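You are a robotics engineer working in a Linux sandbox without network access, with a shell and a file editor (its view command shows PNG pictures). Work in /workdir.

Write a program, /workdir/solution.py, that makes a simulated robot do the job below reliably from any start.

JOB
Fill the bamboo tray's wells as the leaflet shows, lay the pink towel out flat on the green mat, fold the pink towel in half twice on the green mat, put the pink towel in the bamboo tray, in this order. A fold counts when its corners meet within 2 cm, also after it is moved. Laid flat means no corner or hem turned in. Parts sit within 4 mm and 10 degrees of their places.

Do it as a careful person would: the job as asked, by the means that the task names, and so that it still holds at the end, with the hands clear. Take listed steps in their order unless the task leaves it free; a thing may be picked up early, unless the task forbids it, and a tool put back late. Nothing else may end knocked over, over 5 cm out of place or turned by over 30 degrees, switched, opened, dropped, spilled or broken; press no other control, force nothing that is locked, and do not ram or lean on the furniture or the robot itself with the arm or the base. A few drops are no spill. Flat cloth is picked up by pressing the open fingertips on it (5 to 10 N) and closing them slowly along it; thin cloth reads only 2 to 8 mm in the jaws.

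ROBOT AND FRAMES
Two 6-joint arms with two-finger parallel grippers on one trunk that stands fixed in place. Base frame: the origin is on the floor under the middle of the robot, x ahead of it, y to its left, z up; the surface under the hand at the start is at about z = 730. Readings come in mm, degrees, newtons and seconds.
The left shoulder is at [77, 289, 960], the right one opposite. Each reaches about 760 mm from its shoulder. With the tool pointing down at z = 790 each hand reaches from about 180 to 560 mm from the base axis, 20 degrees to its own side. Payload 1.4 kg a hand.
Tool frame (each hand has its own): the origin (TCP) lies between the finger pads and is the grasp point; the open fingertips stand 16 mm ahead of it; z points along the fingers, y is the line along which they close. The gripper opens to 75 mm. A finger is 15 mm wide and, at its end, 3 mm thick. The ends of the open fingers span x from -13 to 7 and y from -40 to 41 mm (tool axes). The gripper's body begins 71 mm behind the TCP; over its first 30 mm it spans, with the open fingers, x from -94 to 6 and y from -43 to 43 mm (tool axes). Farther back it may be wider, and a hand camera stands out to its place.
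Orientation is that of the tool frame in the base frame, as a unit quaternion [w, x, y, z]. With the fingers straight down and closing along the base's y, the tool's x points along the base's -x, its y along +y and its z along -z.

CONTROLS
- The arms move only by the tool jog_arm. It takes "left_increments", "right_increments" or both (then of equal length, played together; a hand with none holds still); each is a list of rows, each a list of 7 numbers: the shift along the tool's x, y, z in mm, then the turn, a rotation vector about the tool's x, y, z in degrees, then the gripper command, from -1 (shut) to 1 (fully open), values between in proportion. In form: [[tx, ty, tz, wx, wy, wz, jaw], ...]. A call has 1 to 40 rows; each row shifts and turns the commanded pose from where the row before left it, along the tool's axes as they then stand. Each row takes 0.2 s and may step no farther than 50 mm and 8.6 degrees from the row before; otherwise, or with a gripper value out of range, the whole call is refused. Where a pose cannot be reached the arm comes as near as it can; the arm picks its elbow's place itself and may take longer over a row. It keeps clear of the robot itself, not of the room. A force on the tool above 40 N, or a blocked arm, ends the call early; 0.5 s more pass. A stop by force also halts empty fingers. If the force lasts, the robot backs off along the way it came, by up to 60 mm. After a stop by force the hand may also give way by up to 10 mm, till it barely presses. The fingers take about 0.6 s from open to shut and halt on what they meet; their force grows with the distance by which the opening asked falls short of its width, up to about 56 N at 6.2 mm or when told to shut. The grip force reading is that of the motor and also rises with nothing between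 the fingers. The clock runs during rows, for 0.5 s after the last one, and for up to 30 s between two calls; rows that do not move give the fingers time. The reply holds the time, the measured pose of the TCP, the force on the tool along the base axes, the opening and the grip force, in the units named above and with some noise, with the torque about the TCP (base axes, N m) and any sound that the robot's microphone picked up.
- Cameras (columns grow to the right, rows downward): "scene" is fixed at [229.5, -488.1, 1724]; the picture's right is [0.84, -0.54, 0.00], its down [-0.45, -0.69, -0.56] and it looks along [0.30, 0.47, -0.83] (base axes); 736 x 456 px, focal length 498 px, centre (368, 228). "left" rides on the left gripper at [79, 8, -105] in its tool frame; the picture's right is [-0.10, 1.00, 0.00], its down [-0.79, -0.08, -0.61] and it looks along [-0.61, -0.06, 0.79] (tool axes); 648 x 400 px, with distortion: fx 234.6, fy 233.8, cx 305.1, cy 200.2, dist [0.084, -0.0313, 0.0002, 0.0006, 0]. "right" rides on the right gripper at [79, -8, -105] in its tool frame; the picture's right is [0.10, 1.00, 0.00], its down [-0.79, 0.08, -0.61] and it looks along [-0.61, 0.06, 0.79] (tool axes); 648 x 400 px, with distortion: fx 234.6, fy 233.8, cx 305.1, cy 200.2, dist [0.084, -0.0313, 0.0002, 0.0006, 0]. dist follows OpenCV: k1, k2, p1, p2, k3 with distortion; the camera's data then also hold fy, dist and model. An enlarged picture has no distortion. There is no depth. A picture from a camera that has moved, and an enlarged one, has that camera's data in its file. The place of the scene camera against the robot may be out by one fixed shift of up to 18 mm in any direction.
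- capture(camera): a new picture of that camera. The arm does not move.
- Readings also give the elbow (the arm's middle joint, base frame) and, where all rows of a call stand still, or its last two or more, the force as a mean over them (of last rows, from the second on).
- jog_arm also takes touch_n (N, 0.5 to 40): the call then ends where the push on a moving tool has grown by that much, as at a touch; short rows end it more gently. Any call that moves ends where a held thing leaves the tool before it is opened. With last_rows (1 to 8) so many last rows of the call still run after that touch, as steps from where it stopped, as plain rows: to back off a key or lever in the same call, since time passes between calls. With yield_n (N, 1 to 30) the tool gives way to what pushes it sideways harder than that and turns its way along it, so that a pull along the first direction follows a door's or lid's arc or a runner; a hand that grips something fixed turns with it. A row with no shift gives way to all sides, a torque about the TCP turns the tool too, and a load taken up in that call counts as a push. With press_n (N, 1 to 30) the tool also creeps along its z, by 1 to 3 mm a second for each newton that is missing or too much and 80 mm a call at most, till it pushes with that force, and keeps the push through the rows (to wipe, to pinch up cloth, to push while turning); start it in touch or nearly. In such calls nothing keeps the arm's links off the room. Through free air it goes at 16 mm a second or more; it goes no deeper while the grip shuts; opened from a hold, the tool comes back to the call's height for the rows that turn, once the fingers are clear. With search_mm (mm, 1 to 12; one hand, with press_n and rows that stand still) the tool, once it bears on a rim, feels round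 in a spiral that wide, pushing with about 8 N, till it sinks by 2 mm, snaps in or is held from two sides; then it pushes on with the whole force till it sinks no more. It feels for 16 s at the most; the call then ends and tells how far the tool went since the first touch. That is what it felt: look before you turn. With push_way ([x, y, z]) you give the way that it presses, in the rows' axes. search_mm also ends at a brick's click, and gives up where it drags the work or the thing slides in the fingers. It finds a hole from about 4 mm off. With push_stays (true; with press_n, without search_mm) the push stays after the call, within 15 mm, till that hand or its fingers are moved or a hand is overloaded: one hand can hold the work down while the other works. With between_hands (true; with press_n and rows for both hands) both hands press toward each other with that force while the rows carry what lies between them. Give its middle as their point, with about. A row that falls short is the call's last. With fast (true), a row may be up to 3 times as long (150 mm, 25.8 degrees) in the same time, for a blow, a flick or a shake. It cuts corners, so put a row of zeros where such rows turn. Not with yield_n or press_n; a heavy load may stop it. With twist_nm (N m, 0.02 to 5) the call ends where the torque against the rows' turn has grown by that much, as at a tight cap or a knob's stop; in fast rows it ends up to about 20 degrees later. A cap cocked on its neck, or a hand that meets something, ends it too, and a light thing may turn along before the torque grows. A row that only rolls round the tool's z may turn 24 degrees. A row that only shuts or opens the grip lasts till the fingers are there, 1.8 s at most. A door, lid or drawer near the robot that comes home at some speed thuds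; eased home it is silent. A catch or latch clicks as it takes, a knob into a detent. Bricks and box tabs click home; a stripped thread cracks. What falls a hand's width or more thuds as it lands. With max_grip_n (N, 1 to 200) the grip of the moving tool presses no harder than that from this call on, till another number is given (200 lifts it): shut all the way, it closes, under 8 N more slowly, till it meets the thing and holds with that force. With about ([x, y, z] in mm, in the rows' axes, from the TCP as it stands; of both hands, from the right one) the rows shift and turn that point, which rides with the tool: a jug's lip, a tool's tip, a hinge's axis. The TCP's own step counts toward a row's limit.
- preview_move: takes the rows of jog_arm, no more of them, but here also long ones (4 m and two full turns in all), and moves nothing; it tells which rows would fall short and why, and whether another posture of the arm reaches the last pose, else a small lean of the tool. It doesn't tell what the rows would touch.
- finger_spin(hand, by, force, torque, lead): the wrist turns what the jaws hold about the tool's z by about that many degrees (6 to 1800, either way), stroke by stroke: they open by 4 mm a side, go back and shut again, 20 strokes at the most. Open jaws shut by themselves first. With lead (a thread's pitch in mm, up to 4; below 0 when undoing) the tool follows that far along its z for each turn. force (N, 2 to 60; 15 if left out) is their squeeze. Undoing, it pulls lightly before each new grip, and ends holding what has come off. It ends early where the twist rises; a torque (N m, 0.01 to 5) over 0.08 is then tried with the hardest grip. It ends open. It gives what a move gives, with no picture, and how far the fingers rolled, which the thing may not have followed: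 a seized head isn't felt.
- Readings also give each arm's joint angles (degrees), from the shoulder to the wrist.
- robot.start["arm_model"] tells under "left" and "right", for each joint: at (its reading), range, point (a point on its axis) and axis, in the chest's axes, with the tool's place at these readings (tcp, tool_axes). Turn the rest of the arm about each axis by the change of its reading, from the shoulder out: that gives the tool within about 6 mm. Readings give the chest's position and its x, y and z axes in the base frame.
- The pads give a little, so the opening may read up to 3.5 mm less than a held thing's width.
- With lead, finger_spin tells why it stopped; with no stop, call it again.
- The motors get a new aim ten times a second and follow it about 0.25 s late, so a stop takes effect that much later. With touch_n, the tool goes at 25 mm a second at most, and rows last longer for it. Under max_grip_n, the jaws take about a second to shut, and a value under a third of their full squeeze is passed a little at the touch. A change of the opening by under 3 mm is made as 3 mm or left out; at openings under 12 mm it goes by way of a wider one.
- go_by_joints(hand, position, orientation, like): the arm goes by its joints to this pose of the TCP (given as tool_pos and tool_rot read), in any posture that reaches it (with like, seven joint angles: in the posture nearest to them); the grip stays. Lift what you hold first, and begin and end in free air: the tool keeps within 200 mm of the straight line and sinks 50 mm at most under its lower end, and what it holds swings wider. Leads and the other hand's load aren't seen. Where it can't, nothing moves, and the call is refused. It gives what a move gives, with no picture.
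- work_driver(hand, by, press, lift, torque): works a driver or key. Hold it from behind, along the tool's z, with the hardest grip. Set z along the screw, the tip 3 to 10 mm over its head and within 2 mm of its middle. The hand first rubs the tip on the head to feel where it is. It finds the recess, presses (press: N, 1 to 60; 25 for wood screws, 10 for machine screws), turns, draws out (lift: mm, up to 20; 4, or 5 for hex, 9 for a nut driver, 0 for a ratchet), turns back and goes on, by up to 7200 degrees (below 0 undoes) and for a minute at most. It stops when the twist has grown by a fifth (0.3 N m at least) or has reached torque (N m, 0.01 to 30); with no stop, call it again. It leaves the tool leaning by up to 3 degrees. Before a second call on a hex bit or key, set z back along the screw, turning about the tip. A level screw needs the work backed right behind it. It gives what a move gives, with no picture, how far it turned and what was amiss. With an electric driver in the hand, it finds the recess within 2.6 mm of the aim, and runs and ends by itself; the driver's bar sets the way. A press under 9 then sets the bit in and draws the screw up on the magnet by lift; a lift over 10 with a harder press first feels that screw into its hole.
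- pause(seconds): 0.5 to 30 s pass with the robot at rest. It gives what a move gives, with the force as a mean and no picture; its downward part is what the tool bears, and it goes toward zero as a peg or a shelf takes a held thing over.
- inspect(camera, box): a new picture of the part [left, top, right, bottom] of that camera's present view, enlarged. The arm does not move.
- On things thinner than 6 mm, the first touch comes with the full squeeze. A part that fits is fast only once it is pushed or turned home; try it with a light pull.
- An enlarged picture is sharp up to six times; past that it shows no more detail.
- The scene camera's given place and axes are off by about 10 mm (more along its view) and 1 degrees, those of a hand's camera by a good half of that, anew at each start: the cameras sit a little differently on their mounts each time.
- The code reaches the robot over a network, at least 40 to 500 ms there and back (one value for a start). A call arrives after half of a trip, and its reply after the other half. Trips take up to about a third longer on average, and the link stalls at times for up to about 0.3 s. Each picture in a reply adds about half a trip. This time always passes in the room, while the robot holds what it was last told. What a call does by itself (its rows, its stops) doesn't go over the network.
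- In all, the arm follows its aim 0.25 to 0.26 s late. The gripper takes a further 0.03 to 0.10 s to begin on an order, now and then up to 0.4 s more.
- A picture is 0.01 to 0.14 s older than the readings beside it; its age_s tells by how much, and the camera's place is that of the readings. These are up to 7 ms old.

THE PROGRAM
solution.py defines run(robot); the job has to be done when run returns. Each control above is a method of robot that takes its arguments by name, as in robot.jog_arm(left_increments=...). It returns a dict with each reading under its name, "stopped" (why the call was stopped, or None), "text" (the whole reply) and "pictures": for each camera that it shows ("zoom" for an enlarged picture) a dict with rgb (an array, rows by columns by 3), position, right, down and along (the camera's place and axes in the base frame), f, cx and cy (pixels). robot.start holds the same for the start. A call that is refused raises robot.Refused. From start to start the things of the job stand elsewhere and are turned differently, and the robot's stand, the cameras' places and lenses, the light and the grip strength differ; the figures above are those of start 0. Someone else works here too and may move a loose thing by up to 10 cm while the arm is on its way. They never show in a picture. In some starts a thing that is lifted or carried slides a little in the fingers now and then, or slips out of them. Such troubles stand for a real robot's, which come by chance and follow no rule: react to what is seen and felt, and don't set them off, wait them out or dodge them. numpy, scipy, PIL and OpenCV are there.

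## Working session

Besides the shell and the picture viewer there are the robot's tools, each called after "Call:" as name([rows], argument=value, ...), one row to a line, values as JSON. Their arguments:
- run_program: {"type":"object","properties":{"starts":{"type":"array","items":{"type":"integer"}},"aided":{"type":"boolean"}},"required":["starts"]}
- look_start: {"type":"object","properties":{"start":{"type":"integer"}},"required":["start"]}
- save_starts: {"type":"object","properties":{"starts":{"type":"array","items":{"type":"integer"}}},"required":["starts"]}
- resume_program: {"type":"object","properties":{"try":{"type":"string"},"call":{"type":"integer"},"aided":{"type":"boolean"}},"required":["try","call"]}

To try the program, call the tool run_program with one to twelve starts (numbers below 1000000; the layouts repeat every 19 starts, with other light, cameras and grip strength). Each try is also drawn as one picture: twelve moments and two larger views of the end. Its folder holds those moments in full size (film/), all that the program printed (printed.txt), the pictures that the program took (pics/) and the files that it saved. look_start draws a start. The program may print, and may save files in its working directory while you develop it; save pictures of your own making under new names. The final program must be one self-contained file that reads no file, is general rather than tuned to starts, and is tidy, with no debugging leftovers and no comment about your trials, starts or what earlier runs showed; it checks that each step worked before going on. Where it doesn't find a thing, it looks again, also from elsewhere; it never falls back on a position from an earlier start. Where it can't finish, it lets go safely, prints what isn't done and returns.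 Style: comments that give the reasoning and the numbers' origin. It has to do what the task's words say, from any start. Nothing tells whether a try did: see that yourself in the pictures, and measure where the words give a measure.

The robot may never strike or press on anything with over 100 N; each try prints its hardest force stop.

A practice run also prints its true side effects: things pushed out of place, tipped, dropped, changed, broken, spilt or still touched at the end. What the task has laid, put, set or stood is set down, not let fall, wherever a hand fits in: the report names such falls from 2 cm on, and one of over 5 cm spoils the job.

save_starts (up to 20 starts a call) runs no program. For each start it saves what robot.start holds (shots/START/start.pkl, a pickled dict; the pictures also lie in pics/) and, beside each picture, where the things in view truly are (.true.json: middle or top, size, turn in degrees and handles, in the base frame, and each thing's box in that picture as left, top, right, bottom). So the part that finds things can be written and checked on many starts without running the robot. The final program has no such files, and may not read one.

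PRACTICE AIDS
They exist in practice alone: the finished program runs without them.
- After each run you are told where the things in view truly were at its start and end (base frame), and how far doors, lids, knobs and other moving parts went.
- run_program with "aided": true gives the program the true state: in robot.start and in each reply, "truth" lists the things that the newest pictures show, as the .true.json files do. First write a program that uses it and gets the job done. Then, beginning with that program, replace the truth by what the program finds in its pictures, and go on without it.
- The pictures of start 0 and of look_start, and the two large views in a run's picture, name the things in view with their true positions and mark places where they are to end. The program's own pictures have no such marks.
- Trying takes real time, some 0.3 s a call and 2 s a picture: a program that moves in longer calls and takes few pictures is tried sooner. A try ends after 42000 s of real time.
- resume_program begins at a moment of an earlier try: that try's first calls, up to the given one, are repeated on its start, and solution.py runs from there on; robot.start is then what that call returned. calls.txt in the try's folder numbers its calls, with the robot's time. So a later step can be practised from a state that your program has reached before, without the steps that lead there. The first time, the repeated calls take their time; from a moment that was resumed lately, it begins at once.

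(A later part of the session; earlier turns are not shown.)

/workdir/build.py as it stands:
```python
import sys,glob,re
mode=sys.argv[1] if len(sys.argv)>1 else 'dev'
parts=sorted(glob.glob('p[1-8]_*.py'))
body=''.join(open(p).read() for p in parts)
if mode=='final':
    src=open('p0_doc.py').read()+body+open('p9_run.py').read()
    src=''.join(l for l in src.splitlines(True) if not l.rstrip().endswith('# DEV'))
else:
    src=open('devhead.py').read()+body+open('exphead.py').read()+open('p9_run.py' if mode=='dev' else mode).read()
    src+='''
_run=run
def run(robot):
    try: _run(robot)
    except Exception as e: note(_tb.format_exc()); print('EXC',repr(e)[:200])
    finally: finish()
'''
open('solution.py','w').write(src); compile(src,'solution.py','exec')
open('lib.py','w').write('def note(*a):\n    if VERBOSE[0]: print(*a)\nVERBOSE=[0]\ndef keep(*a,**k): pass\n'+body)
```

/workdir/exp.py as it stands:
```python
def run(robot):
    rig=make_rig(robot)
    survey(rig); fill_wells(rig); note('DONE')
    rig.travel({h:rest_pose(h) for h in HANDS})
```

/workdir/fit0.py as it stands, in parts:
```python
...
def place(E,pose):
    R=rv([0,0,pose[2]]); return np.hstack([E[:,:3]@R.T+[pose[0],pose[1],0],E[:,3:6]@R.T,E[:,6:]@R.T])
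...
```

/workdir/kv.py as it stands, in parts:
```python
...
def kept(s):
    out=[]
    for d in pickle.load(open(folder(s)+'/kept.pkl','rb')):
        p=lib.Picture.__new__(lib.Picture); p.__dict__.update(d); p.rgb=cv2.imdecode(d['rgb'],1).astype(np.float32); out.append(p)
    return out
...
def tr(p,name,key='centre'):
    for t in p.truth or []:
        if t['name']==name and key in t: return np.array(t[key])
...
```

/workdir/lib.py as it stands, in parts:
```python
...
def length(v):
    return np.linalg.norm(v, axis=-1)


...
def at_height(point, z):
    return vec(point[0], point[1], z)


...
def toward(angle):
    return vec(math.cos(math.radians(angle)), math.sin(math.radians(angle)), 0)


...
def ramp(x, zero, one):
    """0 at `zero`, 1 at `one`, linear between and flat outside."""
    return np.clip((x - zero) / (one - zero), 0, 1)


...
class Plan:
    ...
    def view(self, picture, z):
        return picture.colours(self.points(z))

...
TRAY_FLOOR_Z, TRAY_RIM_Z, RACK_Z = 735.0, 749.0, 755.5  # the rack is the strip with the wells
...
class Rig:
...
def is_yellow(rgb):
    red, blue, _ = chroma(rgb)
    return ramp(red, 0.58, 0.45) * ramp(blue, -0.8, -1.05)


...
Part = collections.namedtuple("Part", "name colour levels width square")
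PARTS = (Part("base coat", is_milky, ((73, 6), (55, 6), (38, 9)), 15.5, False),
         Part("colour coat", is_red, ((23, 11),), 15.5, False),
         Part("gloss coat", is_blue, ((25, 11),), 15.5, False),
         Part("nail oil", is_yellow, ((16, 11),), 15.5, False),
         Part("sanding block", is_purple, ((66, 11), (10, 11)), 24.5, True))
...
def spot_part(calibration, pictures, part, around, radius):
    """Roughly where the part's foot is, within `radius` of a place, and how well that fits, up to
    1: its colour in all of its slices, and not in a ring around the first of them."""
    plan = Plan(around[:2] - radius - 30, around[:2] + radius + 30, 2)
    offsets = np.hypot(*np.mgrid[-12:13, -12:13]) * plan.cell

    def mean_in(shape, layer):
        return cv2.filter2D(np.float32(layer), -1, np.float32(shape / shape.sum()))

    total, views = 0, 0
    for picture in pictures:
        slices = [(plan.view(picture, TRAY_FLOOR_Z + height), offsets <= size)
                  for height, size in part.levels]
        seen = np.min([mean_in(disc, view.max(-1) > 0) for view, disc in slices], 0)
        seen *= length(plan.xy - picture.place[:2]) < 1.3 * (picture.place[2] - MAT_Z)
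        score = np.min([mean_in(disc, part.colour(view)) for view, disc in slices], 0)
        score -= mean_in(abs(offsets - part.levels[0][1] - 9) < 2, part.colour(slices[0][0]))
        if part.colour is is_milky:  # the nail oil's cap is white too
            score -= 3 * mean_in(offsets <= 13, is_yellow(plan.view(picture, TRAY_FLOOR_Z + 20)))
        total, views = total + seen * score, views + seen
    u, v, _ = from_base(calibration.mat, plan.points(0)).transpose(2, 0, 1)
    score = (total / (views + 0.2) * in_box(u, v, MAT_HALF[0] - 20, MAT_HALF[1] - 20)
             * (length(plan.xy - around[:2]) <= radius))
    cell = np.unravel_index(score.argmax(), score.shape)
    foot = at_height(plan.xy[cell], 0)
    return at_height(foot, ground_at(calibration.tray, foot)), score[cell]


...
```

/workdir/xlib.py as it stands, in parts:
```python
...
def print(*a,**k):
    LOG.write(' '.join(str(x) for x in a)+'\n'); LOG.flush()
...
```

View /workdir/v/a.png

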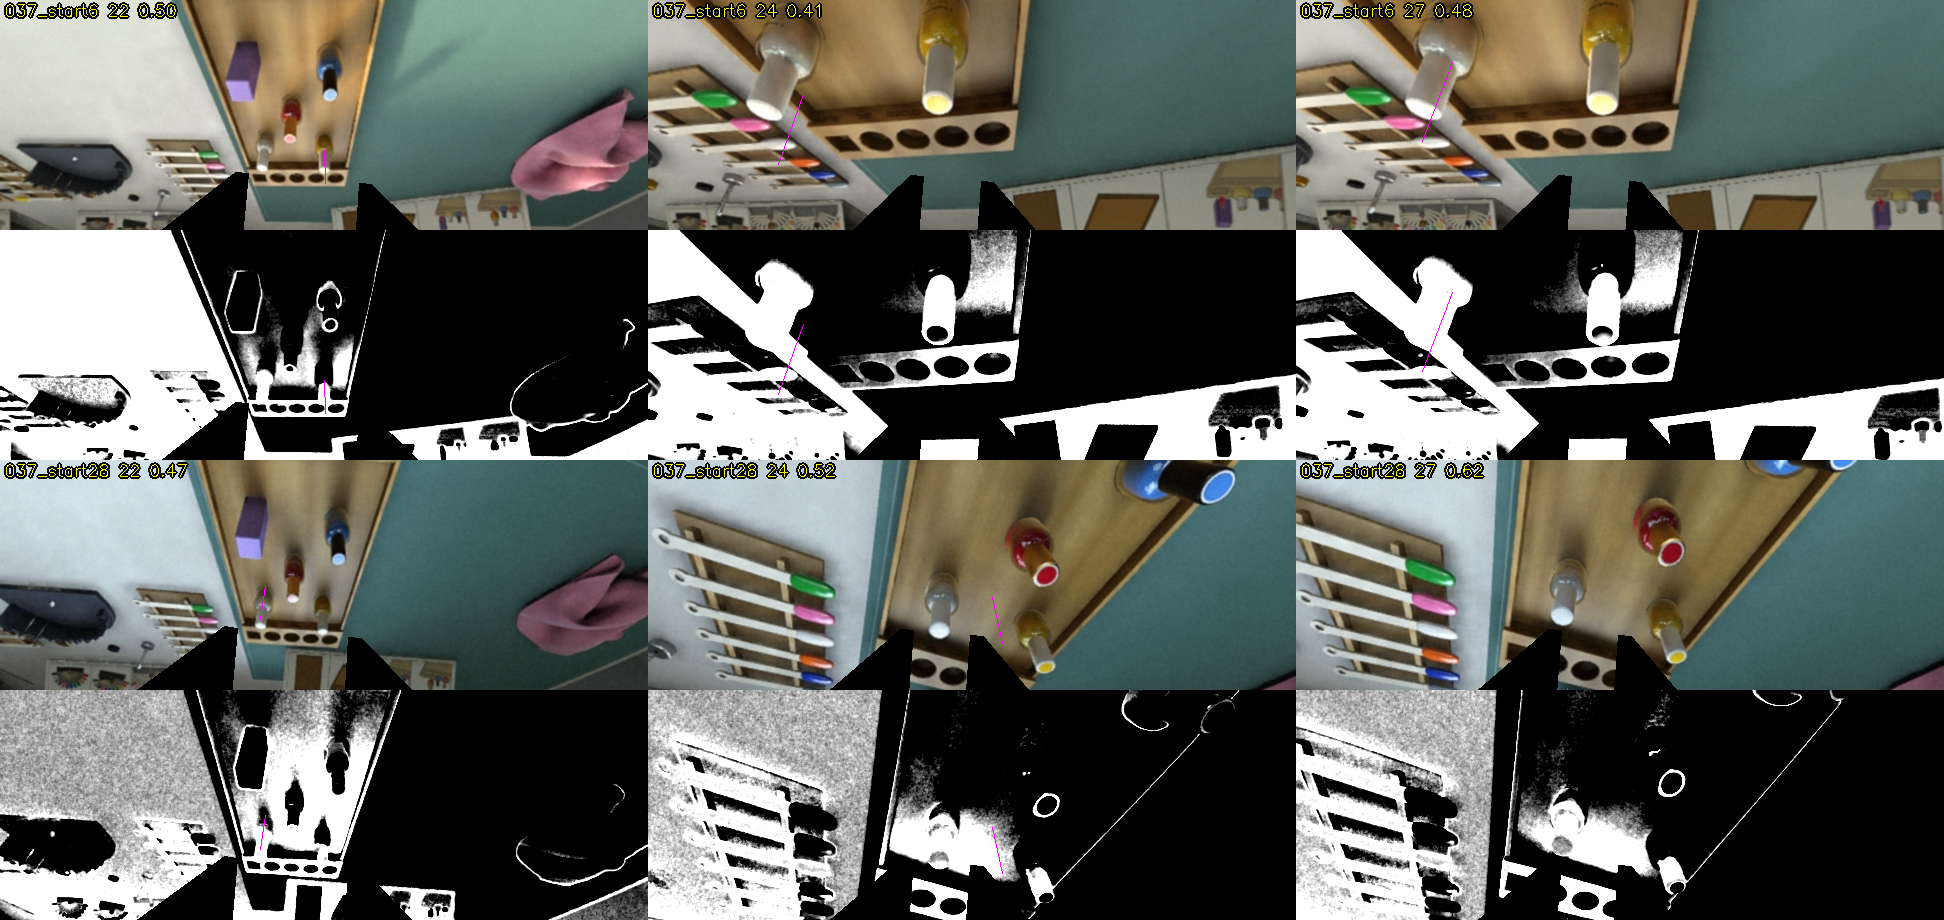

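```bash
cd /workdir; python3 - <<'E'
s=open('p4_parts.py').read()
old=s[s.index("        score -= mean_in(abs(offsets"):s.index("        total, views = total + seen")]
new='''        if part.colour is is_milky:
            # Glaring wood is milky too, but has no spot that outshines three quarters of what is
            # 12 mm around it. The nail oil's white cap has one, over a yellow body.
            shine = mean_in(offsets <= 4, np.log(slices[0][0][..., 2] + 6))
            beside = [np.roll(shine, np.int32(6.5 * toward(a)[:2]), (0, 1)) for a in range(0, 360, 45)]
            score *= ramp(shine - np.sort(beside, 0)[5], 0.05, 0.6)
            score -= 3 * mean_in(offsets <= 13, is_yellow(plan.view(picture, TRAY_FLOOR_Z + 16)))
        else:
            score -= mean_in(abs(offsets - 20) < 2, part.colour(slices[0][0]))
'''
s=s.replace(old,new)
s=s.replace("is_milky, ((73, 6), (55, 6), (38, 9))","is_milky, ((74, 5), (58, 5), (43, 7))")
open('p4_parts.py','w').write(s)
E
python3 build.py exp.py; cat > t18.py <<'E'
from kv import *
from lib import *
import glob,sys
class C: pass
def test(K,k,radius=260):
    c=C(); c.mat=K[0].state[36:39]; c.tray=K[0].state[39:42]; p=K[0]
    names=['base coat bottle','colour coat bottle','gloss coat bottle','nail oil bottle','sanding block']
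    g=at_height(c.tray,0)-at_height(tr(p,'bamboo tray'),0); T=tr(p,names[k])
    if T is None or T[2]!=772: return ''
    T=T+g
    if radius<100 and length((T-p.tool[0])[:2])>25: return ''
    f,sc=spot_part(c,K,PARTS[k],at_height(c.tray,0) if radius>100 else T,radius)
    return f'{int(length((f-T)[:2]))}/{sc:.2f} '
for k in map(int,sys.argv[1]):
  print('part',k,'survey',''.join(test(K,k) for r in sorted(glob.glob('runs/00[78]_*')+glob.glob('runs/011_*')) for K in [[p for p in kept(r[5:]) if p.tag=='survey']] if K))
  for r in sorted(glob.glob('runs/03[57-9]_*')):
    L=[p for p in kept(r[5:]) if p.tag=='look']
    print(r[5:],'over',''.join(test([p],k) for p in [p for p in L if p.place[2]>1020][:5]),'| near',''.join(test([p],k,30) for p in L if 840<p.tool[0][2]<870))
E
python3 t18.py 0
```

```text
part 0 survey 3/0.70 3/0.68 249/0.83 278/0.22 1/0.92 4/0.96 5/0.65 5/0.56 1/0.70 3/0.95 2/0.65 1/0.68 2/0.95 3/0.71 1/0.71 
035_start13 over 5/0.83  | near 2/0.80 
035_start28 over 130/0.71  | near 6/0.59 
035_start6 over 7/0.83 5/0.83 3/0.83 4/0.83 3/0.83  | near 
035_start8 over 3/0.83  | near 2/0.83 
037_start15 over 1/0.69  | near 7/0.83 
037_start28 over 3/0.83 5/0.83 3/0.83 2/0.83 1/0.83  | near 2/0.72 5/0.62 2/0.71 4/0.62 4/0.72 4/0.64 4/0.75 4/0.63 0/0.72 4/0.62 
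037_start6 over 5/0.83 5/0.83 5/0.83 5/0.80 7/0.83  | near 
```

```bash
cd /workdir && ls && wc -l p*.py exp*.py devhead.py build.py
```

```text
build.py
cv.py
dev.py
devhead.py
exp.py
exp_flat1.py
exphead.py
fit0.py
kv.py
layouts.pkl
lg
lib.py
montage.py
mv.py
p1_base.py
p2_see.py
p3_move.py
p4_parts.py
p5_towel.py
pics
poses.pkl
poses13.pkl
runs
shots
show.py
solution.py
start0
stats.py
t1.py
t10.py
t11.py
t12.py
t13.py
t14.py
t15.py
t16.py
t17.py
t18.py
t19.py
t2.py
t20.py
t21.py
t22.py
t3.py
t4.py
t5.py
t6.py
t7.py
t8.py
t9.py
v
xlib.py
  137 p1_base.py
  487 p2_see.py
  352 p3_move.py
  393 p4_parts.py
  192 p5_towel.py
    4 exp.py
   40 exp_flat1.py
   74 exphead.py
   51 devhead.py
   18 build.py
 1748 total
```

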